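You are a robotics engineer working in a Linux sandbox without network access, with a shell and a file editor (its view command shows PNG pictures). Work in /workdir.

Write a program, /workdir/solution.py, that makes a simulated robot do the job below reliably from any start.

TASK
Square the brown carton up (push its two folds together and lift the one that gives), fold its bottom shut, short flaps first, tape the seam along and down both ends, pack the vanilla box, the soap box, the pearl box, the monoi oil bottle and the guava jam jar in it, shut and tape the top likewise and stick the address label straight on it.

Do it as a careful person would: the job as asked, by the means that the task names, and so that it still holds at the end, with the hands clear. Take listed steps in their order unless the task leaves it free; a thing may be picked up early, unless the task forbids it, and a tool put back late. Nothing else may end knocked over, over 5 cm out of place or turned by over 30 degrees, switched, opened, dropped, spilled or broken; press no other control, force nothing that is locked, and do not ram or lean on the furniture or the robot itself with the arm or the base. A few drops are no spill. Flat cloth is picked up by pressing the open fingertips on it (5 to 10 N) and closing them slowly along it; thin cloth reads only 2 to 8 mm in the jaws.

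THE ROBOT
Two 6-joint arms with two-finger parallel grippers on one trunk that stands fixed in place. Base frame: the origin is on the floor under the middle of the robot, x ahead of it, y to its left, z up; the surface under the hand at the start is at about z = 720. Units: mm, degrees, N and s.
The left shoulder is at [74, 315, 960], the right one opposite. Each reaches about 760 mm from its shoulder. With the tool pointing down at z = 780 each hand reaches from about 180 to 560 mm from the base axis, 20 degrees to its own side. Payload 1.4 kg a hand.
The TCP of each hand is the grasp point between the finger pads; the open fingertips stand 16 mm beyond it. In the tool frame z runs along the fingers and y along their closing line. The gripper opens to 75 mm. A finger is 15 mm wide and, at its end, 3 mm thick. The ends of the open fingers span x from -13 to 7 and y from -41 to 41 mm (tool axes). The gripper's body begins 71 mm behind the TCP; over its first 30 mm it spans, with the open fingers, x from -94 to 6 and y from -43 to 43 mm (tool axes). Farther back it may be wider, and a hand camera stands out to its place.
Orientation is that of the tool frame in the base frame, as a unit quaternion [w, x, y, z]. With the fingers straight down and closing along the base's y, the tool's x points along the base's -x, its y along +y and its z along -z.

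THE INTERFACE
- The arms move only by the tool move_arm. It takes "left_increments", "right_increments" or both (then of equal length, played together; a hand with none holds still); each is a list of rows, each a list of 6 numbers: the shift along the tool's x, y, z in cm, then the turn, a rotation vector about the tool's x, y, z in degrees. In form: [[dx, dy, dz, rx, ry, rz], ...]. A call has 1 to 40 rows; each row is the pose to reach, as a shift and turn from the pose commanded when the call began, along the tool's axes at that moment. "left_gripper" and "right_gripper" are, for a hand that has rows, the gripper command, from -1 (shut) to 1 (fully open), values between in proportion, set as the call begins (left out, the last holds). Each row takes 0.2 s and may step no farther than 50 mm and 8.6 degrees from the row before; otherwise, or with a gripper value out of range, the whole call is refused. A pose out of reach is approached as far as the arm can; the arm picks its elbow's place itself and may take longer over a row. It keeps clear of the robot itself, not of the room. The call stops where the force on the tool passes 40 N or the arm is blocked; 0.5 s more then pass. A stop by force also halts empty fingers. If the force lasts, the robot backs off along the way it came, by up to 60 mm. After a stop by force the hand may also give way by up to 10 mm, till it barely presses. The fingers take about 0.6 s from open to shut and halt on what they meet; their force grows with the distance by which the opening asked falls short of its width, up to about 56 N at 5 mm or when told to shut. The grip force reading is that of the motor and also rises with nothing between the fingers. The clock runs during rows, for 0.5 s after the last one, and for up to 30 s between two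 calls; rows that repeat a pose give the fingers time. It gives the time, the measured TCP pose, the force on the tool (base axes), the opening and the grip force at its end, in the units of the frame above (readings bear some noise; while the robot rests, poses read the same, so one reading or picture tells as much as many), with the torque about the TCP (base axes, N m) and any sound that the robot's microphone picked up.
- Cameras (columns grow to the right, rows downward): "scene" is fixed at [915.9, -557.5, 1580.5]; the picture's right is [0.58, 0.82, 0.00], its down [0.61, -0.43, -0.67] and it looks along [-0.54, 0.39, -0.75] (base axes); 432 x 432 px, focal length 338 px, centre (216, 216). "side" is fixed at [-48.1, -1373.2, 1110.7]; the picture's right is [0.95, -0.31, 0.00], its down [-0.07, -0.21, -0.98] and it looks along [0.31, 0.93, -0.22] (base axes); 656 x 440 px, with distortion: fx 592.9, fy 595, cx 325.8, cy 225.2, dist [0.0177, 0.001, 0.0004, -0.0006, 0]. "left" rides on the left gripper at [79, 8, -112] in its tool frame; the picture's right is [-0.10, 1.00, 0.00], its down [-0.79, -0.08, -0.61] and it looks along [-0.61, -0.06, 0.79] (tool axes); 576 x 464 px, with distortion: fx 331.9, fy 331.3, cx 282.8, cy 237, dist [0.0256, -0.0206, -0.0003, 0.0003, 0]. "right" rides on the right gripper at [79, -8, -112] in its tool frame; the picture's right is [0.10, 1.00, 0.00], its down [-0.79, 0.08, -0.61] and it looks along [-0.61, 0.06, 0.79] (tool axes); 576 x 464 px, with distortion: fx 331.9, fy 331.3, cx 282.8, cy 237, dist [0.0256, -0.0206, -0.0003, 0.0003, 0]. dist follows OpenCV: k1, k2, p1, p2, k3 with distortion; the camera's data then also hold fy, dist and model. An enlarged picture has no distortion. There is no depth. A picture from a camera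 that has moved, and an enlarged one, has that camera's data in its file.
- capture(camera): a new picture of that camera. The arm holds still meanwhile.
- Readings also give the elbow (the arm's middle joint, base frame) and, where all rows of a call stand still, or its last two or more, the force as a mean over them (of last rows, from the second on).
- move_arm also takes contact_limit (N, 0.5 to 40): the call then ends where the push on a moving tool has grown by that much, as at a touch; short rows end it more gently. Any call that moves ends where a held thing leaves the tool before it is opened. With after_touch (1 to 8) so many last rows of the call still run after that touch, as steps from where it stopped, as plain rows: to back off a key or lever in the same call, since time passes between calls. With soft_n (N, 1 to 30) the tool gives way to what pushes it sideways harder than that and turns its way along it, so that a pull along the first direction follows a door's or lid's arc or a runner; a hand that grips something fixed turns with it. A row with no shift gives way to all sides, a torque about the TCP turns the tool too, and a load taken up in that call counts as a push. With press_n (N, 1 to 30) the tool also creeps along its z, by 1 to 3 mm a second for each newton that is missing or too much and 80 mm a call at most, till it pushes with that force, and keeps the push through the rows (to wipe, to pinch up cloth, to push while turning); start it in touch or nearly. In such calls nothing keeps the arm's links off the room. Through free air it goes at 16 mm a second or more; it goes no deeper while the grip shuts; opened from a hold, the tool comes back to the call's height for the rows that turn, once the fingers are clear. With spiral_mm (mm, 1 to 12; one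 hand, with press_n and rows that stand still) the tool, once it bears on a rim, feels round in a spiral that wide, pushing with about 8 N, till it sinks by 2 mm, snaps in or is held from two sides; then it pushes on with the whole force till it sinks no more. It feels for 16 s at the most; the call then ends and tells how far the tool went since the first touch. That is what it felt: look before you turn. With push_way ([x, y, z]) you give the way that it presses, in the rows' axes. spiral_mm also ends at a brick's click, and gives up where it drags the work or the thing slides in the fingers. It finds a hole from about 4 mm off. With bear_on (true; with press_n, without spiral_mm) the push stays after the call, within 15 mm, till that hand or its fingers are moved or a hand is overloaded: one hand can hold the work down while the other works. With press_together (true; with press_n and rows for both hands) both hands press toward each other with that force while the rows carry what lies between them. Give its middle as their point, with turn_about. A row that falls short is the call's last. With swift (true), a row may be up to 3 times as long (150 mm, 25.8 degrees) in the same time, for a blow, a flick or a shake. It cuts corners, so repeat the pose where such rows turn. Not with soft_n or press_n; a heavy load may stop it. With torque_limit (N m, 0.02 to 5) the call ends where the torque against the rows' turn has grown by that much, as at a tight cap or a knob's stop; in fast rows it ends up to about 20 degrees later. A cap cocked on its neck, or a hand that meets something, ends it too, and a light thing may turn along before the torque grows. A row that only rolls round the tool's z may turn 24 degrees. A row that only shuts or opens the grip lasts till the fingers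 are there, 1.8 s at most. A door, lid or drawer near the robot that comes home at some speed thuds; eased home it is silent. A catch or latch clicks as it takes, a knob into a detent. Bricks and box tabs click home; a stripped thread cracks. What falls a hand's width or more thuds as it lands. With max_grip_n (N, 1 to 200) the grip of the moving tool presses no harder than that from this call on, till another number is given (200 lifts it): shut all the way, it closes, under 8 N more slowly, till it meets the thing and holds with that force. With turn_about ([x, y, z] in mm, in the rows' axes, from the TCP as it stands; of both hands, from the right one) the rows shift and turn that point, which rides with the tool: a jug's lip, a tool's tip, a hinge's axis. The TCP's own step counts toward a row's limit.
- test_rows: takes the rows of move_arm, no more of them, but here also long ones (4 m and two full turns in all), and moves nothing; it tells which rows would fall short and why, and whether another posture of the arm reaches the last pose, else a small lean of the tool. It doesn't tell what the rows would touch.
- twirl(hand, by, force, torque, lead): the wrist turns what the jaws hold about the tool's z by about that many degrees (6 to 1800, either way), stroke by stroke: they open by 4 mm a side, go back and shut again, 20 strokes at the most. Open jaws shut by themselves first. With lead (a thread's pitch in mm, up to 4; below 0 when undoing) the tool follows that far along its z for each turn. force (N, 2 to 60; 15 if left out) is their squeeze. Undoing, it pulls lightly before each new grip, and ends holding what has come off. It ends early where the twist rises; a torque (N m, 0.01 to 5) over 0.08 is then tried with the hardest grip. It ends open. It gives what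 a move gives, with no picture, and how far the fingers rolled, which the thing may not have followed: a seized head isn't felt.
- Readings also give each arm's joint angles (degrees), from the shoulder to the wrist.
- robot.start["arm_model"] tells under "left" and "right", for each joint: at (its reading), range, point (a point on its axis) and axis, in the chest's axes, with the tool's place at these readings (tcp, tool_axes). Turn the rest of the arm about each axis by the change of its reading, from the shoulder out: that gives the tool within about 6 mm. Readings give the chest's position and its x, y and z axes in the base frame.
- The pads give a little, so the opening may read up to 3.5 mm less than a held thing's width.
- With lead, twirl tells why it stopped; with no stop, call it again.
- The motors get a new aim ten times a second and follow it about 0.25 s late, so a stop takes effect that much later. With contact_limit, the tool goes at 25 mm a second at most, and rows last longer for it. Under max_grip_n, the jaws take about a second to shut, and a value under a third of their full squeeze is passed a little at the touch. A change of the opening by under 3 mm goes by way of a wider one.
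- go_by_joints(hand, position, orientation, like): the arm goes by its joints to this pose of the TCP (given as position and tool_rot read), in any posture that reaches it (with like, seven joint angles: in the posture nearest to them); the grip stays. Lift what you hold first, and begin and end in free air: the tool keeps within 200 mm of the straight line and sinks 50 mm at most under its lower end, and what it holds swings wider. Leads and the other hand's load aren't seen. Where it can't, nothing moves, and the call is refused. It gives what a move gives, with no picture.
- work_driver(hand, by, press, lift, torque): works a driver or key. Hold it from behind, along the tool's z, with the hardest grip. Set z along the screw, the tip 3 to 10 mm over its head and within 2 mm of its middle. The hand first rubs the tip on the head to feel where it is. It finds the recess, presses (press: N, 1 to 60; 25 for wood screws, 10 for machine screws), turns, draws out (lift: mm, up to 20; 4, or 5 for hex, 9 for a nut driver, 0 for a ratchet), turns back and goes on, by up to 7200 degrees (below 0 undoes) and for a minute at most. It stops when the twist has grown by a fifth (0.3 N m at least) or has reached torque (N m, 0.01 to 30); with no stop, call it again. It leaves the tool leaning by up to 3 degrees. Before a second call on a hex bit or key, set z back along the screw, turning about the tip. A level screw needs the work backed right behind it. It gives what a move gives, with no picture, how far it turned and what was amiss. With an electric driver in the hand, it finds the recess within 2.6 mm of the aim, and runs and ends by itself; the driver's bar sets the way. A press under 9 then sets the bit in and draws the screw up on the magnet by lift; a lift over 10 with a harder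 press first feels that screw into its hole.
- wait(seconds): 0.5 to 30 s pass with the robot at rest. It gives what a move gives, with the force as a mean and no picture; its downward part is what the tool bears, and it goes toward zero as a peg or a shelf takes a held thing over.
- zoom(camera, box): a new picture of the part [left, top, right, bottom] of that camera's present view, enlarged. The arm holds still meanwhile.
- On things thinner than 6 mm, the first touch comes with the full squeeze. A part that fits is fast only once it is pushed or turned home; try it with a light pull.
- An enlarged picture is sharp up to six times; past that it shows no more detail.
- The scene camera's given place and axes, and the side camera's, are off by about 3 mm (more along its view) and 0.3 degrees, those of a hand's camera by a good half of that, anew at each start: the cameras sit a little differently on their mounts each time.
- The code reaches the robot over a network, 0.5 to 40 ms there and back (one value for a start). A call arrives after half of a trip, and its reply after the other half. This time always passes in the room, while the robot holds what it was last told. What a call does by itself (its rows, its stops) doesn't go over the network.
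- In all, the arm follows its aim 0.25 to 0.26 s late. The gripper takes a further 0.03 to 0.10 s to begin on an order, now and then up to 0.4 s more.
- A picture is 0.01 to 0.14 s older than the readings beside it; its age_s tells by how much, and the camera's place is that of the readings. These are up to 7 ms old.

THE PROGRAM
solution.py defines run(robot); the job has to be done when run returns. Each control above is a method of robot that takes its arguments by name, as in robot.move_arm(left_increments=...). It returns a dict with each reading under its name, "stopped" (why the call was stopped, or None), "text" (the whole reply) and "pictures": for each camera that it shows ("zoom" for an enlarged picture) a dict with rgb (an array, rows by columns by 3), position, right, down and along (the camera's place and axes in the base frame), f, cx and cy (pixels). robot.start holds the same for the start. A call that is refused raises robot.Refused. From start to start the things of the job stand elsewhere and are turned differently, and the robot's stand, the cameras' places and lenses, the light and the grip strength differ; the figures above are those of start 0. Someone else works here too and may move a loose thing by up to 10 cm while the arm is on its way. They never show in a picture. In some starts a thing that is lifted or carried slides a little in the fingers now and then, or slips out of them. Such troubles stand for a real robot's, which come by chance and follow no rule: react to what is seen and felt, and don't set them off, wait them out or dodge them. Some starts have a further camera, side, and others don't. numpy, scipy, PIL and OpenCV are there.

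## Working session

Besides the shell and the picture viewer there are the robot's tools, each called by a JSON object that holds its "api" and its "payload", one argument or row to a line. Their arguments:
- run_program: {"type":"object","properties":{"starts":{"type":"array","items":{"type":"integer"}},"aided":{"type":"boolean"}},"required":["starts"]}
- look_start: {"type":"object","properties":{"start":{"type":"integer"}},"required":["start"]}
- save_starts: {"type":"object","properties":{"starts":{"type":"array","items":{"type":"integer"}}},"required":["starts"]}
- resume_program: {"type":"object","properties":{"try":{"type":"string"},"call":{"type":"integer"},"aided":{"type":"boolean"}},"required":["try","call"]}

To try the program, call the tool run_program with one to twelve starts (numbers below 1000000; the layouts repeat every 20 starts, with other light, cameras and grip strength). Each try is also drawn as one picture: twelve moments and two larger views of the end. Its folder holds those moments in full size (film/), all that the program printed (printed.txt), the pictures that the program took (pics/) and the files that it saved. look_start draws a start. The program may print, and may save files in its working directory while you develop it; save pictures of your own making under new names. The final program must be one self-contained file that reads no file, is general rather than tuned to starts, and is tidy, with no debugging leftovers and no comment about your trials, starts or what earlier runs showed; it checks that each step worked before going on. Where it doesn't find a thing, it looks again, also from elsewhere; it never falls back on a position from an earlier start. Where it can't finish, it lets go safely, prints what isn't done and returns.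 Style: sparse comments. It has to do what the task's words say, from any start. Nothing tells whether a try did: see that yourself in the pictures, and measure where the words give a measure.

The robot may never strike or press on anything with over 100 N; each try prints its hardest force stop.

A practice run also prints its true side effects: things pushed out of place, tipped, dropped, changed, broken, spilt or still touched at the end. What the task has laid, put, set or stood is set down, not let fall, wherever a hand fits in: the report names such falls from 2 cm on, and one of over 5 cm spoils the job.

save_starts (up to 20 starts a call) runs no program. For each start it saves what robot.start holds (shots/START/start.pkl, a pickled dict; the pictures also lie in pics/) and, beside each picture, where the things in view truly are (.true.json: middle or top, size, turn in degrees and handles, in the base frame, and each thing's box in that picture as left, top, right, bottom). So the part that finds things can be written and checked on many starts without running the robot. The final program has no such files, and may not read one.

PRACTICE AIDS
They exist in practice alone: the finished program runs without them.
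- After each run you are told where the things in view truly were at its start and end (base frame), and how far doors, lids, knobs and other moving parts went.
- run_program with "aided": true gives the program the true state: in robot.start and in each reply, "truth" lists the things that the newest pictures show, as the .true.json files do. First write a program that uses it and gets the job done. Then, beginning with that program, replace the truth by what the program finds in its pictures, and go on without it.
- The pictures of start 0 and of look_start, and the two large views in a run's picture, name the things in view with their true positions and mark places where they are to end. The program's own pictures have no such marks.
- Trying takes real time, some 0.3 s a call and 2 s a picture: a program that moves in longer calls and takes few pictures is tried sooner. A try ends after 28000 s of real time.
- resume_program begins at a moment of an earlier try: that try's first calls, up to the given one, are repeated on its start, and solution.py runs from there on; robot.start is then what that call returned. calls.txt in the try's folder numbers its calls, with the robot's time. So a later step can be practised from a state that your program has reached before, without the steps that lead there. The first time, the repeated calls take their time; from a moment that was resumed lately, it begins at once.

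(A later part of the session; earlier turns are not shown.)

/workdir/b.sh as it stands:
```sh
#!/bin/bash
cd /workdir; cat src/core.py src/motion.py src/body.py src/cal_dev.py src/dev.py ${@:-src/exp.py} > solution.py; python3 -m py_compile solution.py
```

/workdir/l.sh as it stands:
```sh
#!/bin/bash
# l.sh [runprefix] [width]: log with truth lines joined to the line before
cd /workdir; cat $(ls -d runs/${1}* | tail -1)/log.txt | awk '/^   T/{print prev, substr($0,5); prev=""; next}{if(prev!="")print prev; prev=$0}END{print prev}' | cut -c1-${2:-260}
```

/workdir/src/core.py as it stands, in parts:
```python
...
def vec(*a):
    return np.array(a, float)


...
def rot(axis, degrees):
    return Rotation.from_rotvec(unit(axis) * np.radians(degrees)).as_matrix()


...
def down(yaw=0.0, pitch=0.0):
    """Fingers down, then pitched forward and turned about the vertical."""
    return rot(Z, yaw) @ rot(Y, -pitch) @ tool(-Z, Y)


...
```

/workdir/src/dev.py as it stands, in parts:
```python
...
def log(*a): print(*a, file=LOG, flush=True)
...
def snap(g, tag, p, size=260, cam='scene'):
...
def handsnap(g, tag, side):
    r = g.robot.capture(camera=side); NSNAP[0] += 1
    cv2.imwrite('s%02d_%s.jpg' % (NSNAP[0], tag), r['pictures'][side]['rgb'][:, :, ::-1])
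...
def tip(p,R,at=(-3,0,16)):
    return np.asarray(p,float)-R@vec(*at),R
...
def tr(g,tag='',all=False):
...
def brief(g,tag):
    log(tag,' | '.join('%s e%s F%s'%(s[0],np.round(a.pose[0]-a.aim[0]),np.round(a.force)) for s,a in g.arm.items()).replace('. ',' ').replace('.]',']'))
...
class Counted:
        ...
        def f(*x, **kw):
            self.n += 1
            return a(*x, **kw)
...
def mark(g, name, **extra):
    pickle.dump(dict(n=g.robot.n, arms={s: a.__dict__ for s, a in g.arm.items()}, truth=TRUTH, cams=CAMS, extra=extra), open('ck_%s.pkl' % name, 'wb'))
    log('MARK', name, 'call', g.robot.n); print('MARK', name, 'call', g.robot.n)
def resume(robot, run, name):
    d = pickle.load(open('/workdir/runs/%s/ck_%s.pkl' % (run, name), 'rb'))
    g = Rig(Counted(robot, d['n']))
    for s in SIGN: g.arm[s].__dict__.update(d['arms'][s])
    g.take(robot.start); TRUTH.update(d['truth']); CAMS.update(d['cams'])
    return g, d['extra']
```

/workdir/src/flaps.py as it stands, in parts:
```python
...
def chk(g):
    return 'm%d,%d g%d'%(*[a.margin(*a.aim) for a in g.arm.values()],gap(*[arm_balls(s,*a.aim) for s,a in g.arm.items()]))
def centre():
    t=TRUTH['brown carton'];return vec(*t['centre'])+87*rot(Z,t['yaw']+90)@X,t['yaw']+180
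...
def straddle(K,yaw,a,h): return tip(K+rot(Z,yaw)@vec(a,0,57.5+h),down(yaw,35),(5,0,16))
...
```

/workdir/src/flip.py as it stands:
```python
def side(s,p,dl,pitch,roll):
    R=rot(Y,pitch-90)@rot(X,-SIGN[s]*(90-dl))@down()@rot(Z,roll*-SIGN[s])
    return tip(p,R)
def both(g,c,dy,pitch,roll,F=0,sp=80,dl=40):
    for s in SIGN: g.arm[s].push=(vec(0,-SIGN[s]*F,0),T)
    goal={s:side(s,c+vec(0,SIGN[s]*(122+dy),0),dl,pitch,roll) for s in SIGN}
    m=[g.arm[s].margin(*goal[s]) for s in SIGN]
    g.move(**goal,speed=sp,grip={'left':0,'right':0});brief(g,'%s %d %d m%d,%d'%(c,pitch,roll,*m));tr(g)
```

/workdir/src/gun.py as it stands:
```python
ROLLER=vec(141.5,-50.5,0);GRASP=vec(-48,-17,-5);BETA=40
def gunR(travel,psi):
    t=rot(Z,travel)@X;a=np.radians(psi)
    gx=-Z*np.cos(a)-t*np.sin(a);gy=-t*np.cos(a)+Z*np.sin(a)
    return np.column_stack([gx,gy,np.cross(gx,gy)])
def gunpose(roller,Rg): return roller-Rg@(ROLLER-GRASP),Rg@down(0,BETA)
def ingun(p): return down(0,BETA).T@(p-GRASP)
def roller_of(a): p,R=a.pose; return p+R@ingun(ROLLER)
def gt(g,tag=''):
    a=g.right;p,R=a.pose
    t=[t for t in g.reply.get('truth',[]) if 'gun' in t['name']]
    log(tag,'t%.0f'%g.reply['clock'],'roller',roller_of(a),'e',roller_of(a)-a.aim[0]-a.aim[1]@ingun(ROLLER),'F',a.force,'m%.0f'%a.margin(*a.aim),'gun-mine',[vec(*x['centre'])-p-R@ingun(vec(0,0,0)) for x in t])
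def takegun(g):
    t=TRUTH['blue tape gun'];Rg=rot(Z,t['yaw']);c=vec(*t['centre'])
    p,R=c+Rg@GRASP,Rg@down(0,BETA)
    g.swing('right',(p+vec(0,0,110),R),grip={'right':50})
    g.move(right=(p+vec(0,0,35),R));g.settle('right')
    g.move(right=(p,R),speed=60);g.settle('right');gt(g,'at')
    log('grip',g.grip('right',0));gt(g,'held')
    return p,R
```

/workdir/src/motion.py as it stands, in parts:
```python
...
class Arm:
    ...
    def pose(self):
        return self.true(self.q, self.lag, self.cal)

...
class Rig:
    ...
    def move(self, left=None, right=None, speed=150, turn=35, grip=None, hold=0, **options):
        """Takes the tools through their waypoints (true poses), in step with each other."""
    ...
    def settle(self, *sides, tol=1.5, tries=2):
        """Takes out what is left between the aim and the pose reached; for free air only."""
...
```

{"api": "resume_program", "payload": {
  "try": "028_start0",
  "call": 110,
  "aided": true
}}

```text
start 0: the program ran to its end; ended at 260 s after 18 calls; force stops 0; side effects: gift carton back bottom is still touched; gift carton front bottom is still touched; gift gun is still touched; picture: runs/029_start0/film.png
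truly, at the start (base frame, mm): brown carton middle [405.0, 35.0, 722.0], turned -90.0 degrees; vanilla box middle [488.0, -574.0, 733.0], turned 179.0 degrees; brown carton inside top [355.0, 35.0, 808.0], turned -90.0 degrees; soap box middle [349.0, 301.0, 734.0], turned -39.0 degrees; pearl box middle [313.0, 402.0, 737.0], turned 36.0 degrees; monoi oil bottle middle [242.0, 315.0, 759.0], turned 64.0 degrees; guava jam jar middle [444.0, 419.0, 753.0], turned -56.0 degrees; address label middle [565.0, 295.0, 795.0], turned -90.0 degrees; brown carton back bottom flap middle [306.0, -135.0, 732.0], turned to 0.0 degrees (shut 90.0, open 0.0); brown carton front bottom flap middle [306.0, 35.0, 722.0], turned to 0.0 degrees (shut 90.0, open 0.0); brown carton right bottom flap middle [310.0, -170.0, 725.0], turned to -0.0 degrees (shut 90.0, open 0.0); brown carton left bottom flap middle [310.0, 70.0, 729.0], turned to 0.0 degrees (shut 90.0, open 0.0); brown carton back wall middle [405.0, -135.0, 732.0], turned to 178.0 degrees (shut 90.0, open 0.0); brown carton right wall middle [405.0, -170.0, 725.0], turned to 2.0 degrees (shut 90.0, open 0.0); brown carton left wall middle [405.0, 70.0, 729.0], turned to 2.0 degrees (shut 90.0, open 0.0); brown carton back top flap middle [504.0, -135.0, 732.0], turned to 0.0 degrees (shut 90.0, open 0.0)
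truly, at the end (base frame, mm): brown carton middle [392.0, 89.0, 861.0], turned -165.0 degrees; vanilla box middle [488.0, -574.0, 733.0], turned 179.0 degrees; brown carton inside top [415.0, 5.0, 911.0], turned -165.0 degrees; soap box middle [349.0, 301.0, 734.0], turned -39.0 degrees; pearl box middle [313.0, 402.0, 737.0], turned 36.0 degrees; monoi oil bottle middle [242.0, 315.0, 759.0], turned 64.0 degrees; guava jam jar middle [444.0, 419.0, 753.0], turned -56.0 degrees; address label middle [565.0, 295.0, 795.0], turned -90.0 degrees; brown carton right bottom flap middle [337.0, -18.0, 913.0], turned to 90.0 degrees (shut 90.0, open 0.0); blue tape gun middle [441.0, 21.0, 1108.0], turned 25.0 degrees; brown carton back bottom flap middle [422.0, -39.0, 917.0], turned to 90.3 degrees (shut 90.0, open 0.0); brown carton front bottom flap middle [404.0, 47.0, 917.0], turned to 90.3 degrees (shut 90.0, open 0.0); brown carton right wall middle [295.0, -28.0, 861.0], turned to 88.2 degrees (shut 90.0, open 0.0); brown carton back wall middle [433.0, -80.0, 861.0], turned to 91.8 degrees (shut 90.0, open 0.0); brown carton left bottom flap middle [488.0, 26.0, 913.0], turned to 90.0 degrees (shut 90.0, open 0.0); brown carton right top flap middle [295.0, -28.0, 766.0], turned to 0.0 degrees (shut 90.0, open 0.0)
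truly, parts that move: brown carton back bottom flap turns from 90 (shut) to 0 (open) degrees: 0 at the start, 0 to 90.3 on the way, 90.3 at the end; brown carton front bottom flap turns from 90 (shut) to 0 (open) degrees: 0 at the start, 0 to 90.3 on the way, 90.3 at the end; brown carton right bottom flap turns from 90 (shut) to 0 (open) degrees: -0 at the start, -0 to 90.1 on the way, 90 at the end; brown carton left bottom flap turns from 90 (shut) to 0 (open) degrees: 0 at the start, 0 to 90.1 on the way, 90 at the end; brown carton back wall turns from 90 (shut) to 0 (open) degrees: 178 at the start, 91.8 to 178 on the way, 91.8 at the end; brown carton right wall turns from 90 (shut) to 0 (open) degrees: 2 at the start, 2 to 88.2 on the way, 88.2 at the end; brown carton left wall turns from 90 (shut) to 0 (open) degrees: 2 at the start, 2 to 87.7 on the way, 87.7 at the end; brown carton back top flap turns from 90 (shut) to 0 (open) degrees: 0 at the start, -1.2 to 4.7 on the way, 2.4 at the end
MARK started call 125
```

```bash
cd /workdir && ./l.sh 029 220 | grep -v "^\(left\|right\|chest\)"; tools/m.py last 's0*.jpg' 3 420
```

```text
-150 40 35 (0, 0) m32,11 g80 t243 roller [563.5  56.2 959.3] e [ 1.  -0.4  0.8] F [-3.8  0.3 -5.9] m12 gun-mine [array([ 0.5,  4.4, -4.2])]   t243 w=88 bbf=90 btf=2 fbf=90 lbf=90 rbf=90 C392,92,861 y-163 t90
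-150 -40 35 (0, 0) m32,24 g49 t246 roller [563.6  57.5 872.3] e [ 1.   0.9 -6.2] F [ 3.6  1.4 -3.3] m24 gun-mine [array([-0.5,  4.1, -5.3])]   t246 w=88  C392,92,861 y-163 t90
-136 -40 35 (0, 0) m32,24 g38 t249 roller [556.9  56.2 887.9] e [7.6 3.9 9.4] F [ 4.8 -0.1 -3.3] m24 gun-mine [array([ 1. ,  3. , -4.5])]   t249 w=88  C392,92,861 y-163 t90
-136 -40 35 (8, 0) m32,24 g38 t250 roller [547.6  55.9 885.1] e [-1.6  3.6  6.6] F [ 9.2  2.2 -2.8] m24 gun-mine [array([ 4.3,  2.1, -2.3])]   t250 w=88  C392,92,861 y-163 t90
   truth wall rbf=90.0 bbf=90.3 fbf=90.3 rw=87.7 bw=92.3 lbf=90.0 rtf=0.0 [([392.0, 92.0, 861.0], -163.0, 90)]
-136 -15 35 (8, 0) m32,24 g50 t252 roller [537.4  52.  904.8] e [-11.8  -0.3   1.3] F [ 5.   1.  -5.1] m24 gun-mine [array([ 3.8,  2.2, -2.3])]   t252 w=88  C392,92,861 y-163 t90
   truth wall2 rbf=90.0 bbf=90.3 fbf=90.3 rw=87.7 bw=92.3 lbf=90.0 rtf=0.0 [([392.0, 92.0, 861.0], -163.0, 90)]
  ! 253.4 ['heard: rip']
-134 5 35 (6, -3) m32,24 g56 t253 roller [539.4  41.  911.5] e [ -7.9 -10.7 -12. ] F [ 4.6  0.7 -6.3] m24 gun-mine [array([ 3.8,  3. , -2.3])]   t253 w=88  C392,92,861 y-163 t90
-122 12 35 (3, -8) m32,24 g45 t255 roller [542.4  32.2 901.9] e [  6.5 -15.7 -28.6] F [ 8.2  2.4 -1.1] m24 gun-mine [array([ 4.4,  2.4, -2.3])]   t255 w=88  C392,92,861 y-163 t90
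-100 12 35 (0, -10) m32,23 g24 t256 roller [544.6  24.3 901.2] e [ 29.6 -16.8 -29.3] F [ 8.4  3.9 -0.7] m24 gun-mine [array([ 3.5,  3.3, -1.4])]   t256 w=88  C393,90,861 y-164 t90
   truth edge rbf=90.0 bbf=90.3 fbf=90.3 rw=88.0 bw=92.0 lbf=90.0 rtf=0.0 [([393.0, 90.0, 861.0], -164.0, 90)]
-60 12 30 (0, -10) m32,23 g7 t258 roller [538.9   5.7 907.3] e [ 62.  -23.1 -23.2] F [ 9.9  3.7 -2. ] m23 gun-mine [array([ 5.4,  3.3, -1.7])]   t258 w=88  C392,89,861 y-164 t90
   truth top rbf=90.0 bbf=90.3 fbf=90.3 rw=88.1 bw=91.9 lbf=90.0 rtf=0.0 [([392.0, 89.0, 861.0], -164.0, 90)]
MARK started call 125
-50 45 30 (0, 0) m32,23 g20 t260 roller [466.9  24.9 963.6] e [-0.6 -0.8  0.1] F [-0.3 -0.1 -3.8] m23 gun-mine [array([ 0.2,  4. , -3.4])]   t260 w=88  C392,89,861 y-165 t90
   truth lift rbf=90.0 bbf=90.3 fbf=90.3 rw=88.2 bw=91.8 lbf=90.0 rtf=0.0 [([392.0, 89.0, 861.0], -165.0, 90)]
   truth lift rbf=90.0 bbf=90.3 fbf=90.3 rw=88.2 bw=91.8 lbf=90.0 rtf=0.0 [([392.0, 89.0, 861.0], -165.0, 90)]
clock: 260.1
[{'name': 'blue tape gun', 'centre': [441.0, 21.0, 1108.0], 'size': [307.0, 125.0, 58.0], 'yaw': 25.0, 'tilt': 93, 'foot_top_z': [942.0, 1273.0], 'handles': [[385.0, -4.0, 1180.0]]}]
/workdir/runs/029_start0 6 (840, 1260, 3)
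```

View /workdir/view/a.png

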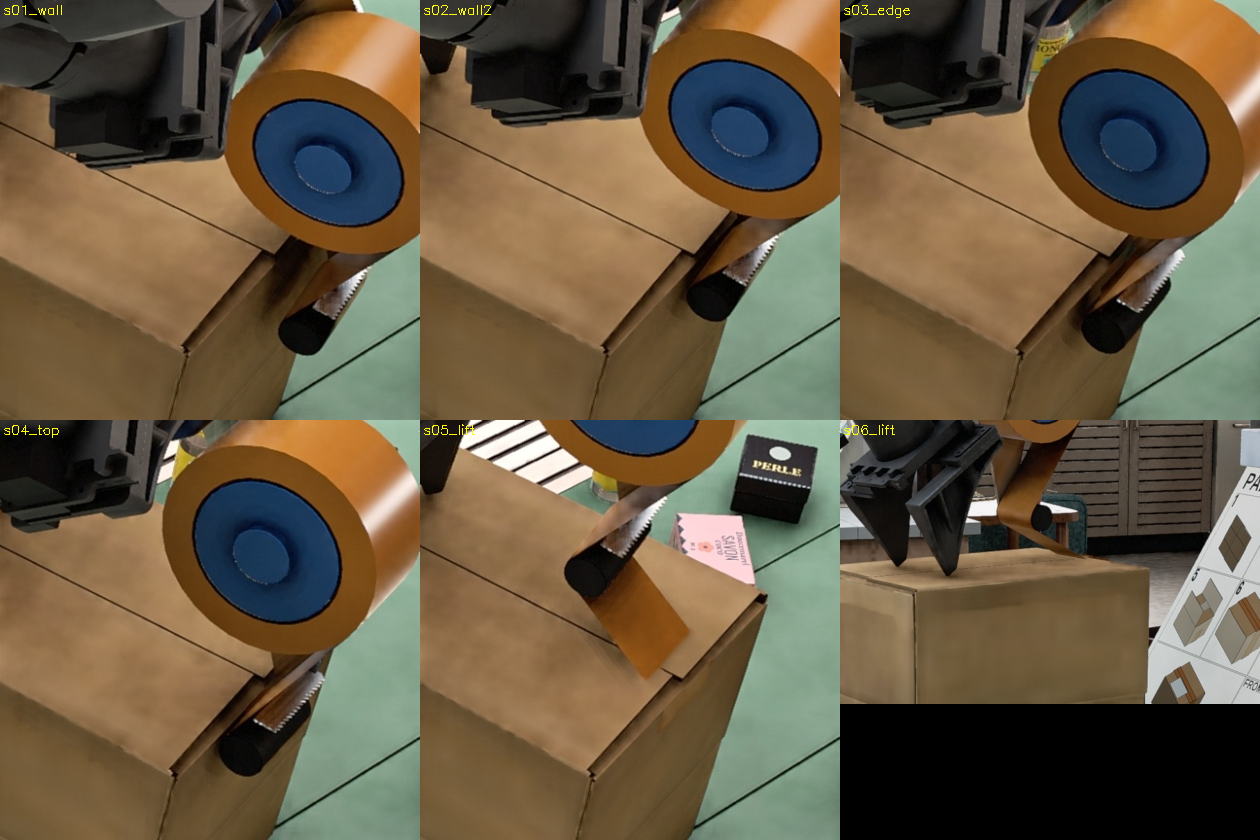

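```bash
cd /workdir && cat > src/exp.py <<'E'
def run(robot):
    g,_=resume(robot,'028_start0','gun')
    K,yaw=centre();t=rot(Z,yaw+180)@X;top=K+57.5*Z
    def roll(a,z,psi,f=(0,0),sp=50,pic=None):
        g.right.push=(t*f[0]+Z*f[1],ingun(ROLLER))
        g.move(right=gunpose(top+t*a+Z*z,gunR(yaw+180,psi)),speed=sp,hold=2);gt(g,'%d %d %d %s %s'%(a,z,psi,f,chk(g)));tr(g)
        if pic: snap(g,pic,top+t*-70,110);snap(g,pic,top+t*-70+20*Z,70,'side')
    roll(-150,75,35)
    g.left.push=None
    g.move(left=straddle(K,yaw,-60,45));g.move(left=straddle(K,yaw,-98,45));g.settle('left')
    g.left.push=(vec(0,0,-12),T)
    g.move(left=straddle(K,yaw,-98,0),speed=40,hold=2);brief(g,'held '+chk(g));tr(g)
    mark(g,'gun')
    roll(-105,30,30);g.settle('right');roll(-105,14,30);roll(-105,14,30,(0,-10),pic='on')
    roll(-80,14,30,(2,-10),pic='r1')
    roll(-40,14,30,(2,-10),pic='r2')
    mark(g,'laid')
    roll(-20,40,30,pic='lift')
E
./b.sh src/sq.py src/gun.py src/flip.py src/flaps.py src/exp.py
```

```text
(no output)
```

{"api": "resume_program", "payload": {
  "try": "028_start0",
  "call": 110,
  "aided": true
}}

```text
start 0: the program ran to its end; ended at 261 s after 22 calls; force stops 0; side effects: gift carton back bottom is still touched; gift carton front bottom is still touched; gift gun is still touched; picture: runs/030_start0/film.png
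truly, at the start (base frame, mm): brown carton middle [405.0, 35.0, 722.0], turned -90.0 degrees; vanilla box middle [488.0, -574.0, 733.0], turned 179.0 degrees; brown carton inside top [355.0, 35.0, 808.0], turned -90.0 degrees; soap box middle [349.0, 301.0, 734.0], turned -39.0 degrees; pearl box middle [313.0, 402.0, 737.0], turned 36.0 degrees; monoi oil bottle middle [242.0, 315.0, 759.0], turned 64.0 degrees; guava jam jar middle [444.0, 419.0, 753.0], turned -56.0 degrees; address label middle [565.0, 295.0, 795.0], turned -90.0 degrees; brown carton back bottom flap middle [306.0, -135.0, 732.0], turned to 0.0 degrees (shut 90.0, open 0.0); brown carton front bottom flap middle [306.0, 35.0, 722.0], turned to 0.0 degrees (shut 90.0, open 0.0); brown carton right bottom flap middle [310.0, -170.0, 725.0], turned to -0.0 degrees (shut 90.0, open 0.0); brown carton left bottom flap middle [310.0, 70.0, 729.0], turned to 0.0 degrees (shut 90.0, open 0.0); brown carton back wall middle [405.0, -135.0, 732.0], turned to 178.0 degrees (shut 90.0, open 0.0); brown carton right wall middle [405.0, -170.0, 725.0], turned to 2.0 degrees (shut 90.0, open 0.0); brown carton left wall middle [405.0, 70.0, 729.0], turned to 2.0 degrees (shut 90.0, open 0.0); brown carton back top flap middle [504.0, -135.0, 732.0], turned to 0.0 degrees (shut 90.0, open 0.0)
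truly, at the end (base frame, mm): brown carton middle [393.0, 89.0, 861.0], turned -163.0 degrees; vanilla box middle [488.0, -574.0, 733.0], turned 179.0 degrees; brown carton inside top [418.0, 6.0, 911.0], turned -163.0 degrees; soap box middle [349.0, 301.0, 734.0], turned -39.0 degrees; pearl box middle [313.0, 402.0, 737.0], turned 36.0 degrees; monoi oil bottle middle [242.0, 315.0, 759.0], turned 64.0 degrees; guava jam jar middle [444.0, 419.0, 753.0], turned -56.0 degrees; address label middle [565.0, 295.0, 795.0], turned -90.0 degrees; brown carton right bottom flap middle [340.0, -19.0, 913.0], turned to 90.0 degrees (shut 90.0, open 0.0); brown carton right wall middle [299.0, -30.0, 861.0], turned to 87.7 degrees (shut 90.0, open 0.0); blue tape gun middle [412.0, 13.0, 1105.0], turned 26.0 degrees; brown carton front bottom flap middle [406.0, 48.0, 919.0], turned to 87.7 degrees (shut 90.0, open 0.0); brown carton back bottom flap middle [425.0, -37.0, 917.0], turned to 90.3 degrees (shut 90.0, open 0.0); brown carton back wall middle [437.0, -79.0, 861.0], turned to 92.3 degrees (shut 90.0, open 0.0); brown carton right top flap middle [298.0, -30.0, 766.0], turned to 0.0 degrees (shut 90.0, open 0.0); brown carton left bottom flap middle [490.0, 30.0, 913.0], turned to 90.1 degrees (shut 90.0, open 0.0)
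truly, parts that move: brown carton back bottom flap turns from 90 (shut) to 0 (open) degrees: 0 at the start, 0 to 90.3 on the way, 90.3 at the end; brown carton front bottom flap turns from 90 (shut) to 0 (open) degrees: 0 at the start, 0 to 90.3 on the way, 87.7 at the end; brown carton right bottom flap turns from 90 (shut) to 0 (open) degrees: -0 at the start, -0 to 90 on the way, 90 at the end; brown carton left bottom flap turns from 90 (shut) to 0 (open) degrees: 0 at the start, 0 to 90.1 on the way, 90.1 at the end; brown carton back wall turns from 90 (shut) to 0 (open) degrees: 178 at the start, 92.3 to 178 on the way, 92.3 at the end; brown carton right wall turns from 90 (shut) to 0 (open) degrees: 2 at the start, 2 to 87.7 on the way, 87.7 at the end; brown carton left wall turns from 90 (shut) to 0 (open) degrees: 2 at the start, 2 to 2 on the way, 2 at the end; brown carton back top flap turns from 90 (shut) to 0 (open) degrees: 0 at the start, 0 to 0 on the way, 0 at the end
MARK gun call 116
MARK laid call 129
```

```bash
cd /workdir && ./l.sh 030 220 | grep -v "truth"; tools/m.py last 's0*.jpg' 4 400 0,2,4,6,1,3,5,7
```

```text
-150 75 35 (0, 0) m32,0 g79 t243 roller [563.8  55.1 992. ] e [ 1.3 -1.5 -1.5] F [-2.7  0.6 -5.5] m1 gun-mine [array([-0.2,  4.9, -4.7])]   t243 w=88 bbf=90 fbf=90 lbf=90 rbf=90 C392,92,861 y-163 t90
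held m29,0 g50 l e[-11   7   3] F[-2  1 15] | r e[ 0 -1 -0] F[-2  0 -6]   t249 w=88 fbf=86 C392,92,861 y-163 t90
MARK gun call 116
-105 30 30 (0, 0) m29,18 g96 t251 roller [519.8  42.1 941.9] e [ 0.  -0.7 -6.6] F [ 3.5  0.  -3.5] m18 gun-mine [array([ 0.7,  2.6, -5.1])]   t251 w=88  C392,92,861 y-163 t90
-105 14 30 (0, 0) m29,23 g91 t254 roller [522.7  47.6 940.5] e [3.  4.9 8. ] F [ 2.7 -0.3 -0.7] m23 gun-mine [array([-0.3,  3.2, -4.7])]   t254 w=88 fbf=87 C393,91,861 y-163 t90
-105 14 30 (0, -10) m29,23 g91 t256 roller [519.1  43.4 931. ] e [-0.7  0.7 -1.5] F [3.3 0.8 5.7] m23 gun-mine [array([ 0.1,  4.5, -0.7])]   t256 w=88 fbf=90 C393,90,861 y-163 t90
-80 14 30 (2, -10) m29,23 g67 t257 roller [481.4  32.4 930.2] e [-14.6  -2.6  -2.3] F [2.7 0.5 7.1] m24 gun-mine [array([1.1, 3.9, 0. ])]   t257 w=88  C393,90,861 y-163 t90
-40 14 30 (2, -10) m29,22 g30 t259 roller [440.7  19.5 930. ] e [-17.2  -3.1  -2.5] F [2.3 0.3 6.9] m23 gun-mine [array([1.1, 3.8, 0.2])]   t259 w=88  C393,90,861 y-163 t90
MARK laid call 129
-20 40 30 (0, 0) m29,22 g26 t261 roller [438.9  19.5 961.2] e [-0.   3.1  2.7] F [ 1.3  1.  -5.1] m23 gun-mine [array([-0.2,  3.3, -3.8])]   t261 w=88 fbf=88 C393,89,861 y-163 t90
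/workdir/runs/030_start0 8 (670, 1600, 3)
```

View /workdir/view/a.png

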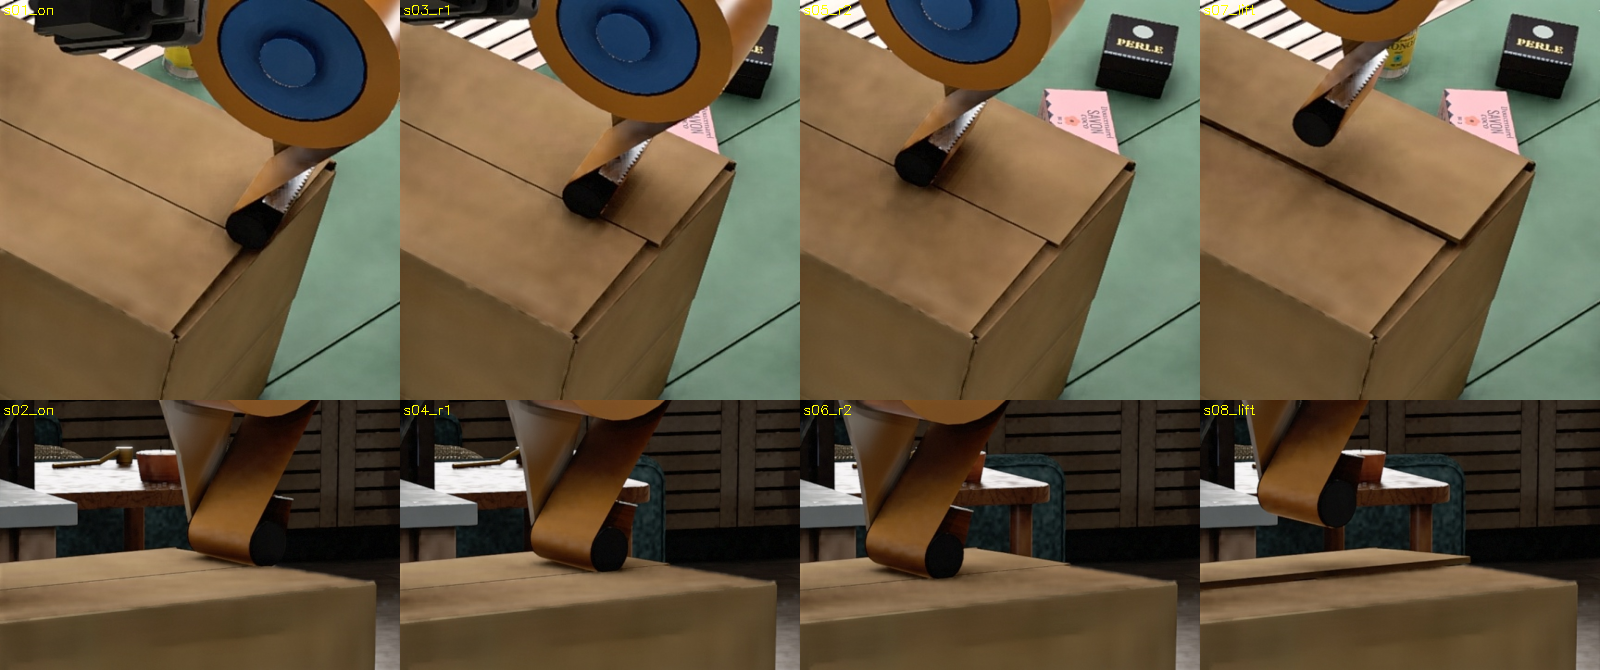

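```bash
cd /workdir && cat > src/exp.py <<'E'
def run(robot):
    g,_=resume(robot,'028_start0','gun')
    K,yaw=centre();t=rot(Z,yaw+180)@X;top=K+57.5*Z
    def roll(a,z,psi,f=(0,0),sp=50,pic=None):
        g.right.push=(t*f[0]+Z*f[1],ingun(ROLLER))
        g.move(right=gunpose(top+t*a+Z*z,gunR(yaw+180,psi)),speed=sp,hold=2);gt(g,'%d %d %d %s %s'%(a,z,psi,f,chk(g)));tr(g)
        if pic: snap(g,pic,top+t*-70,110);snap(g,pic,top+t*-70+20*Z,70,'side')
    roll(-150,75,40)
    g.left.push=None
    g.move(left=[straddle(K,yaw,-60,65),tip(vec(300,260,1000),down(0,30))])
    roll(-100,75,45);snap(g,'free',top+t*-100+70*Z,50,'side');handsnap(g,'h','right')
    roll(-100,40,45,(0,-8));roll(-100,14,45,(0,-14));roll(-75,14,45,(0,-14),pic='45')
    roll(-75,14,60,(0,-14));roll(-50,14,60,(0,-14),pic='60')
    roll(-50,14,75,(0,-14));roll(-25,14,75,(0,-14),pic='75')
E
./b.sh src/sq.py src/gun.py src/flip.py src/flaps.py src/exp.py
```

```text
(no output)
```

{"api": "resume_program", "payload": {
  "try": "028_start0",
  "call": 110,
  "aided": true
}}

```text
start 0: the program ran to its end; ended at 263 s after 18 calls; force stops 0; side effects: gift gun is still touched; picture: runs/031_start0/film.png
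truly, at the start (base frame, mm): brown carton middle [405.0, 35.0, 722.0], turned -90.0 degrees; vanilla box middle [488.0, -574.0, 733.0], turned 179.0 degrees; brown carton inside top [355.0, 35.0, 808.0], turned -90.0 degrees; soap box middle [349.0, 301.0, 734.0], turned -39.0 degrees; pearl box middle [313.0, 402.0, 737.0], turned 36.0 degrees; monoi oil bottle middle [242.0, 315.0, 759.0], turned 64.0 degrees; guava jam jar middle [444.0, 419.0, 753.0], turned -56.0 degrees; address label middle [565.0, 295.0, 795.0], turned -90.0 degrees; brown carton back bottom flap middle [306.0, -135.0, 732.0], turned to 0.0 degrees (shut 90.0, open 0.0); brown carton front bottom flap middle [306.0, 35.0, 722.0], turned to 0.0 degrees (shut 90.0, open 0.0); brown carton right bottom flap middle [310.0, -170.0, 725.0], turned to -0.0 degrees (shut 90.0, open 0.0); brown carton left bottom flap middle [310.0, 70.0, 729.0], turned to 0.0 degrees (shut 90.0, open 0.0); brown carton back wall middle [405.0, -135.0, 732.0], turned to 178.0 degrees (shut 90.0, open 0.0); brown carton right wall middle [405.0, -170.0, 725.0], turned to 2.0 degrees (shut 90.0, open 0.0); brown carton left wall middle [405.0, 70.0, 729.0], turned to 2.0 degrees (shut 90.0, open 0.0); brown carton back top flap middle [504.0, -135.0, 732.0], turned to 0.0 degrees (shut 90.0, open 0.0)
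truly, at the end (base frame, mm): brown carton middle [392.0, 94.0, 861.0], turned -163.0 degrees; vanilla box middle [488.0, -574.0, 733.0], turned 179.0 degrees; brown carton inside top [417.0, 11.0, 911.0], turned -163.0 degrees; soap box middle [349.0, 301.0, 734.0], turned -39.0 degrees; pearl box middle [313.0, 402.0, 737.0], turned 36.0 degrees; monoi oil bottle middle [242.0, 315.0, 759.0], turned 64.0 degrees; guava jam jar middle [444.0, 419.0, 753.0], turned -56.0 degrees; address label middle [565.0, 295.0, 795.0], turned -90.0 degrees; blue tape gun middle [327.0, -18.0, 1018.0], turned 21.0 degrees; brown carton right bottom flap middle [339.0, -15.0, 913.0], turned to 89.7 degrees (shut 90.0, open 0.0); brown carton right wall middle [298.0, -26.0, 861.0], turned to 87.7 degrees (shut 90.0, open 0.0); brown carton back bottom flap middle [428.0, -47.0, 949.0], turned to 42.5 degrees (shut 90.0, open 0.0); brown carton front bottom flap middle [405.0, 52.0, 917.0], turned to 89.6 degrees (shut 90.0, open 0.0); brown carton back wall middle [436.0, -74.0, 861.0], turned to 92.3 degrees (shut 90.0, open 0.0); brown carton left bottom flap middle [489.0, 34.0, 913.0], turned to 89.7 degrees (shut 90.0, open 0.0); brown carton right top flap middle [298.0, -26.0, 767.0], turned to 0.0 degrees (shut 90.0, open 0.0)
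truly, parts that move: brown carton back bottom flap turns from 90 (shut) to 0 (open) degrees: 0 at the start, 0 to 90.3 on the way, 42.5 at the end; brown carton front bottom flap turns from 90 (shut) to 0 (open) degrees: 0 at the start, 0 to 90.3 on the way, 89.6 at the end; brown carton right bottom flap turns from 90 (shut) to 0 (open) degrees: -0 at the start, -0 to 90.2 on the way, 89.7 at the end; brown carton left bottom flap turns from 90 (shut) to 0 (open) degrees: 0 at the start, 0 to 90.1 on the way, 89.7 at the end; brown carton back wall turns from 90 (shut) to 0 (open) degrees: 178 at the start, 92.2 to 178 on the way, 92.3 at the end; brown carton right wall turns from 90 (shut) to 0 (open) degrees: 2 at the start, 2 to 87.8 on the way, 87.7 at the end; brown carton left wall turns from 90 (shut) to 0 (open) degrees: 2 at the start, 2 to 87.8 on the way, 87.7 at the end; brown carton back top flap turns from 90 (shut) to 0 (open) degrees: 0 at the start, 0 to 0 on the way, 0 at the end
```

```bash
cd /workdir && ./l.sh 031 220 | grep -v "truth"; tools/m.py last 's0*.jpg' 4 400 1,2,4,6,0,3,5,7
```

```text
-150 75 40 (0, 0) m32,15 g75 t243 roller [564.   55.  994.2] e [ 1.4 -1.6  0.7] F [-3.6  0.5 -6. ] m15 gun-mine [array([-0.1,  5. , -4. ])]   t243 w=88 bbf=90 fbf=90 lbf=90 rbf=90 C392,92,861 y-163 t90
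-100 75 45 (0, 0) m32,24 g208 t248 roller [514.8  39.2 986.5] e [-0.2 -1.9 -7. ] F [ 3.3  0.2 -2.9] m24 gun-mine [array([ 1. ,  3.3, -4.5])]   t248 w=88 bbf=53 fbf=53 rbf=89 C393,92,861 y-163 t90
-100 40 45 (0, -8) m32,24 g208 t251 roller [505.7  27.4 931.6] e [ -9.3 -13.8 -26.9] F [1.9 0.3 4.1] m24 gun-mine [array([ 1.3,  2.8, -1.5])]   t251 w=88 bbf=42 fbf=90 rbf=90 C392,95,861 y-163 t90
-100 14 45 (0, -14) m32,24 g211 t252 roller [510.   33.7 925. ] e [-5.  -7.5 -7.5] F [-1.  -0.4 11.3] m24 gun-mine [array([2.1, 3.9, 3.9])]   t252 w=88  C392,95,861 y-163 t90
-75 14 45 (0, -14) m32,23 g210 t254 roller [494.1  27.6 923.1] e [ 2.9 -5.8 -9.4] F [ 1.8 -0.2  9.3] m24 gun-mine [array([2.6, 3.6, 4. ])]   t254 w=88  C392,95,861 y-163 t90
-75 14 60 (0, -14) m32,25 g220 t256 roller [487.4  25.8 917.1] e [ -3.9  -7.6 -15.4] F [1.1 0.4 8.6] m25 gun-mine [array([2.2, 3.6, 6.8])]   t256 w=88  C392,95,861 y-163 t90
-50 14 60 (0, -14) m32,24 g224 t258 roller [464.9  17.4 915.2] e [ -2.6  -8.3 -17.3] F [1.  0.9 8. ] m25 gun-mine [array([3.3, 3.2, 6.9])]   t258 w=88  C392,95,861 y-163 t90
  ! 260.6 ['stopped in row 8 (right hand): the arm was blocked; the commanded pose is now the measured one']
-50 14 75 (0, -14) m32,20 g242 t261 roller [471.1  21.6 934.2] e [0. 0. 0.] F [-1.3  0.4  0. ] m20 gun-mine [array([ 0.9,  3.1, -0.7])]   t261 w=88 fbf=88 C392,94,861 y-163 t90
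  ! 263.4 ['stopped in row 9 (right hand): the arm was blocked; the commanded pose is now the measured one']
-25 14 75 (0, -14) m32,15 g241 t263 roller [442.4  17.8 936.4] e [ 0.  0. -0.] F [ 0.4 -0.2 -0.8] m16 gun-mine [array([ 2.3,  3.3, -0.6])]   t263 w=88 fbf=86 C392,94,861 y-163 t90
/workdir/runs/031_start0 8 (670, 1600, 3)
```

View /workdir/view/a.png

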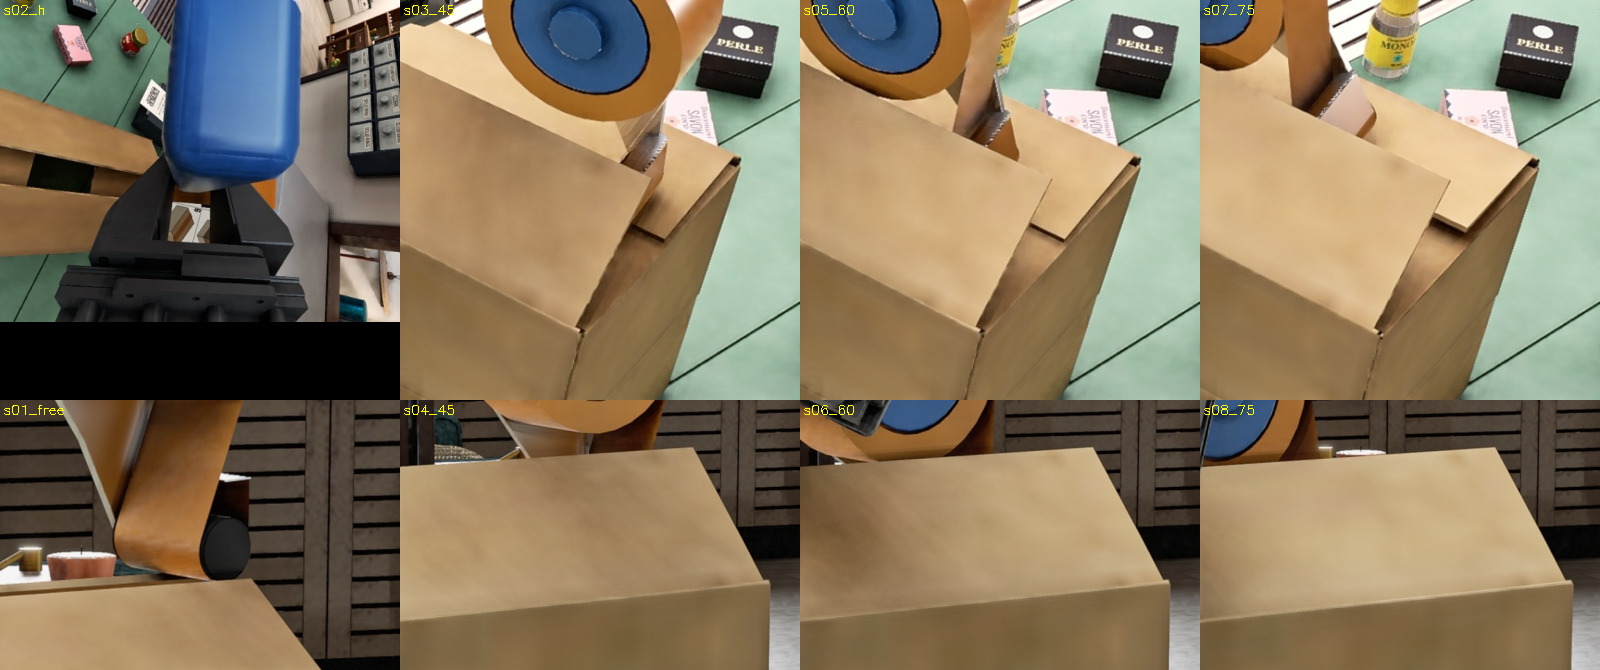

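```bash
cd /workdir && ls runs/029_start0/pics; tools/m.py 029 's05*.jpg,s06*.jpg' 2 800; python3 -c "
import cv2;print(cv2.imread('runs/029_start0/s05_lift.jpg').shape,cv2.imread('runs/029_start0/s06_lift.jpg').shape)"
```

```text
150_zoom.json
150_zoom.png
152_zoom.json
152_zoom.png
157_zoom.json
157_zoom.png
159_zoom.json
159_zoom.png
161_zoom.json
161_zoom.png
162_zoom.json
162_zoom.png
/workdir/runs/029_start0 2 (800, 1600, 3)
(432, 432, 3) (444, 656, 3)
```

View /workdir/view/a.png

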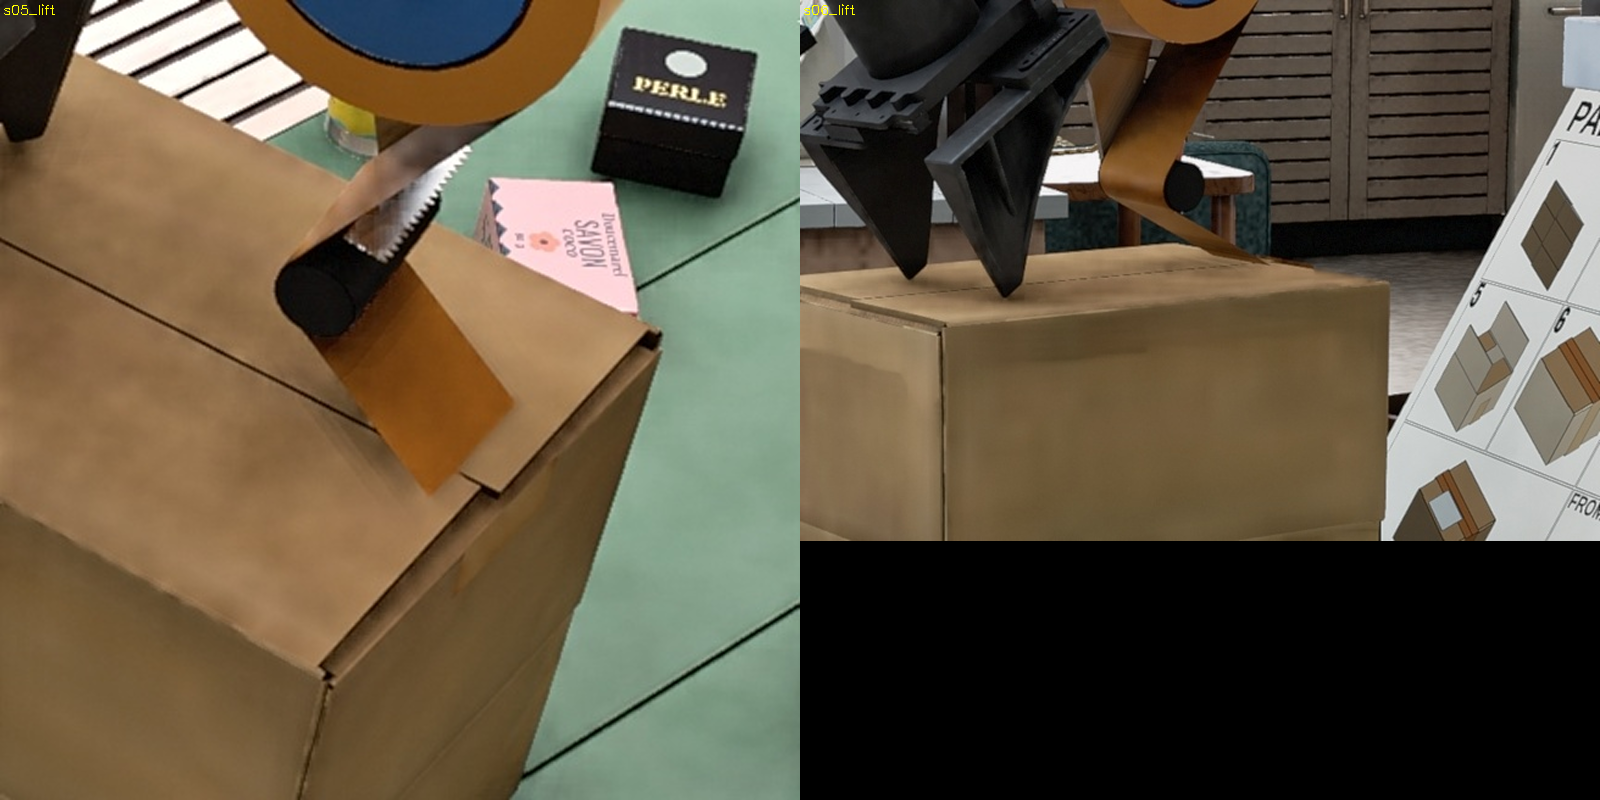

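```bash
cd /workdir
cat > src/tape.py <<'E'
class Tape:
    def __init__(s,g,off=12):
        s.g=g;s.K,s.yaw=centre();s.t=rot(Z,s.yaw+180)@X;s.top=s.K+57.5*Z+np.cross(Z,s.t)*off
    def __call__(s,a,z,psi,f=(0,0),sp=50,pic=None,at=None):
        g=s.g;g.right.push=(s.t*f[0]+Z*f[1],ingun(ROLLER))
        g.move(right=gunpose(s.top+s.t*a+Z*z,gunR(s.yaw+180,psi)),speed=sp,hold=2)
        r=roller_of(g.right)-s.top;F=g.right.force-Z*-4.5;v=np.cross(Z,s.t);gx=g.right.pose[1]@down(0,BETA).T@X
        log('%d %d %d %s %s'%(a,z,psi,f,chk(g)),'at %.0f,%.0f,%.0f psi%.0f'%(r@s.t,r@v,r[2],np.degrees(np.arctan2(-gx@s.t,-gx[2]))),'F %.0f,%.0f,%.0f'%(F@s.t,F@v,F[2]));tr(g)
        if pic: s.pic(pic,a if at is None else at)
    def pic(s,pic,a): snap(s.g,pic,s.top+s.t*a,120);snap(s.g,pic,s.top+s.t*a+10*Z,100,'side')
E
cat > src/exp.py <<'E'
def run(robot):
    g,_=resume(robot,'030_start0','gun')
    roll=Tape(g);K,yaw=roll.K,roll.yaw
    g.left.push=(vec(0,0,-16),T);g.move(left=straddle(K,yaw,-98,-2))
    roll(-155,20,32);roll(-155,-35,27);g.settle('right')
    roll(-138,-35,27,(5,0));roll(-138,-35,27,(8,0))
    roll(-138,-10,27,(8,2));roll(-136,15,29,(4,2));roll(-128,24,30,(1,1));roll(-112,22,32,(2,0),pic='edge',at=-100)
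    roll(-108,14,34,(2,-9));roll(-80,14,34,(2,-9));roll(-45,14,30,(2,-9),pic='top',at=-80)
    g.left.push=None
    g.move(left=[straddle(K,yaw,-110,50),tip(vec(280,260,1000),down(0,30))]);tr(g)
    mark(g,'started')
    roll(0,14,33,(2,-9));roll(50,14,33,(2,-9));roll(105,14,33,(2,-9),pic='end',at=0)
    mark(g,'end')
    roll(105,25,33,(0,0));roll(150,20,33,(0,0),pic='over',at=100)
E
./b.sh src/sq.py src/gun.py src/flip.py src/flaps.py src/tape.py src/exp.py
```

```text
(no output)
```

{"api": "resume_program", "payload": {
  "try": "030_start0",
  "call": 116,
  "aided": true
}}

```text
start 0: the program ran to its end; ended at 282 s after 27 calls; force stops 0; side effects: gift gun is still touched; picture: runs/032_start0/film.png
truly, at the start (base frame, mm): brown carton middle [405.0, 35.0, 722.0], turned -90.0 degrees; vanilla box middle [488.0, -574.0, 733.0], turned 179.0 degrees; brown carton inside top [355.0, 35.0, 808.0], turned -90.0 degrees; soap box middle [349.0, 301.0, 734.0], turned -39.0 degrees; pearl box middle [313.0, 402.0, 737.0], turned 36.0 degrees; monoi oil bottle middle [242.0, 315.0, 759.0], turned 64.0 degrees; guava jam jar middle [444.0, 419.0, 753.0], turned -56.0 degrees; address label middle [565.0, 295.0, 795.0], turned -90.0 degrees; brown carton back bottom flap middle [306.0, -135.0, 732.0], turned to 0.0 degrees (shut 90.0, open 0.0); brown carton front bottom flap middle [306.0, 35.0, 722.0], turned to 0.0 degrees (shut 90.0, open 0.0); brown carton right bottom flap middle [310.0, -170.0, 725.0], turned to -0.0 degrees (shut 90.0, open 0.0); brown carton left bottom flap middle [310.0, 70.0, 729.0], turned to 0.0 degrees (shut 90.0, open 0.0); brown carton back wall middle [405.0, -135.0, 732.0], turned to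 178.0 degrees (shut 90.0, open 0.0); brown carton right wall middle [405.0, -170.0, 725.0], turned to 2.0 degrees (shut 90.0, open 0.0); brown carton left wall middle [405.0, 70.0, 729.0], turned to 2.0 degrees (shut 90.0, open 0.0); brown carton back top flap middle [504.0, -135.0, 732.0], turned to 0.0 degrees (shut 90.0, open 0.0)
truly, at the end (base frame, mm): brown carton middle [392.0, 91.0, 861.0], turned -163.0 degrees; vanilla box middle [488.0, -574.0, 733.0], turned 179.0 degrees; brown carton inside top [417.0, 8.0, 911.0], turned -163.0 degrees; soap box middle [349.0, 301.0, 734.0], turned -39.0 degrees; pearl box middle [313.0, 402.0, 737.0], turned 36.0 degrees; monoi oil bottle middle [242.0, 315.0, 759.0], turned 64.0 degrees; guava jam jar middle [444.0, 419.0, 753.0], turned -56.0 degrees; address label middle [565.0, 295.0, 795.0], turned -90.0 degrees; blue tape gun middle [247.0, -53.0, 1082.0], turned 23.0 degrees; brown carton right bottom flap middle [339.0, -17.0, 913.0], turned to 90.0 degrees (shut 90.0, open 0.0); brown carton front bottom flap middle [405.0, 50.0, 917.0], turned to 89.7 degrees (shut 90.0, open 0.0); brown carton right wall middle [298.0, -28.0, 861.0], turned to 87.8 degrees (shut 90.0, open 0.0); brown carton back bottom flap middle [424.0, -35.0, 917.0], turned to 90.3 degrees (shut 90.0, open 0.0); brown carton front top flap middle [392.0, 91.0, 763.0], turned to 0.1 degrees (shut 90.0, open 0.0); brown carton left bottom flap middle [489.0, 31.0, 913.0], turned to 90.2 degrees (shut 90.0, open 0.0); brown carton back wall middle [436.0, -77.0, 861.0], turned to 92.2 degrees (shut 90.0, open 0.0)
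truly, parts that move: brown carton back bottom flap turns from 90 (shut) to 0 (open) degrees: 0 at the start, 0 to 90.3 on the way, 90.3 at the end; brown carton front bottom flap turns from 90 (shut) to 0 (open) degrees: 0 at the start, 0 to 90.3 on the way, 89.7 at the end; brown carton right bottom flap turns from 90 (shut) to 0 (open) degrees: -0 at the start, -0 to 90 on the way, 90 at the end; brown carton left bottom flap turns from 90 (shut) to 0 (open) degrees: 0 at the start, 0 to 90.2 on the way, 90.2 at the end; brown carton back wall turns from 90 (shut) to 0 (open) degrees: 178 at the start, 92.2 to 178 on the way, 92.2 at the end; brown carton right wall turns from 90 (shut) to 0 (open) degrees: 2 at the start, 2 to 87.8 on the way, 87.8 at the end; brown carton left wall turns from 90 (shut) to 0 (open) degrees: 2 at the start, 2 to 87.8 on the way, 87.8 at the end; brown carton back top flap turns from 90 (shut) to 0 (open) degrees: 0 at the start, 0 to 0 on the way, 0 at the end
MARK started call 134
MARK end call 139
```

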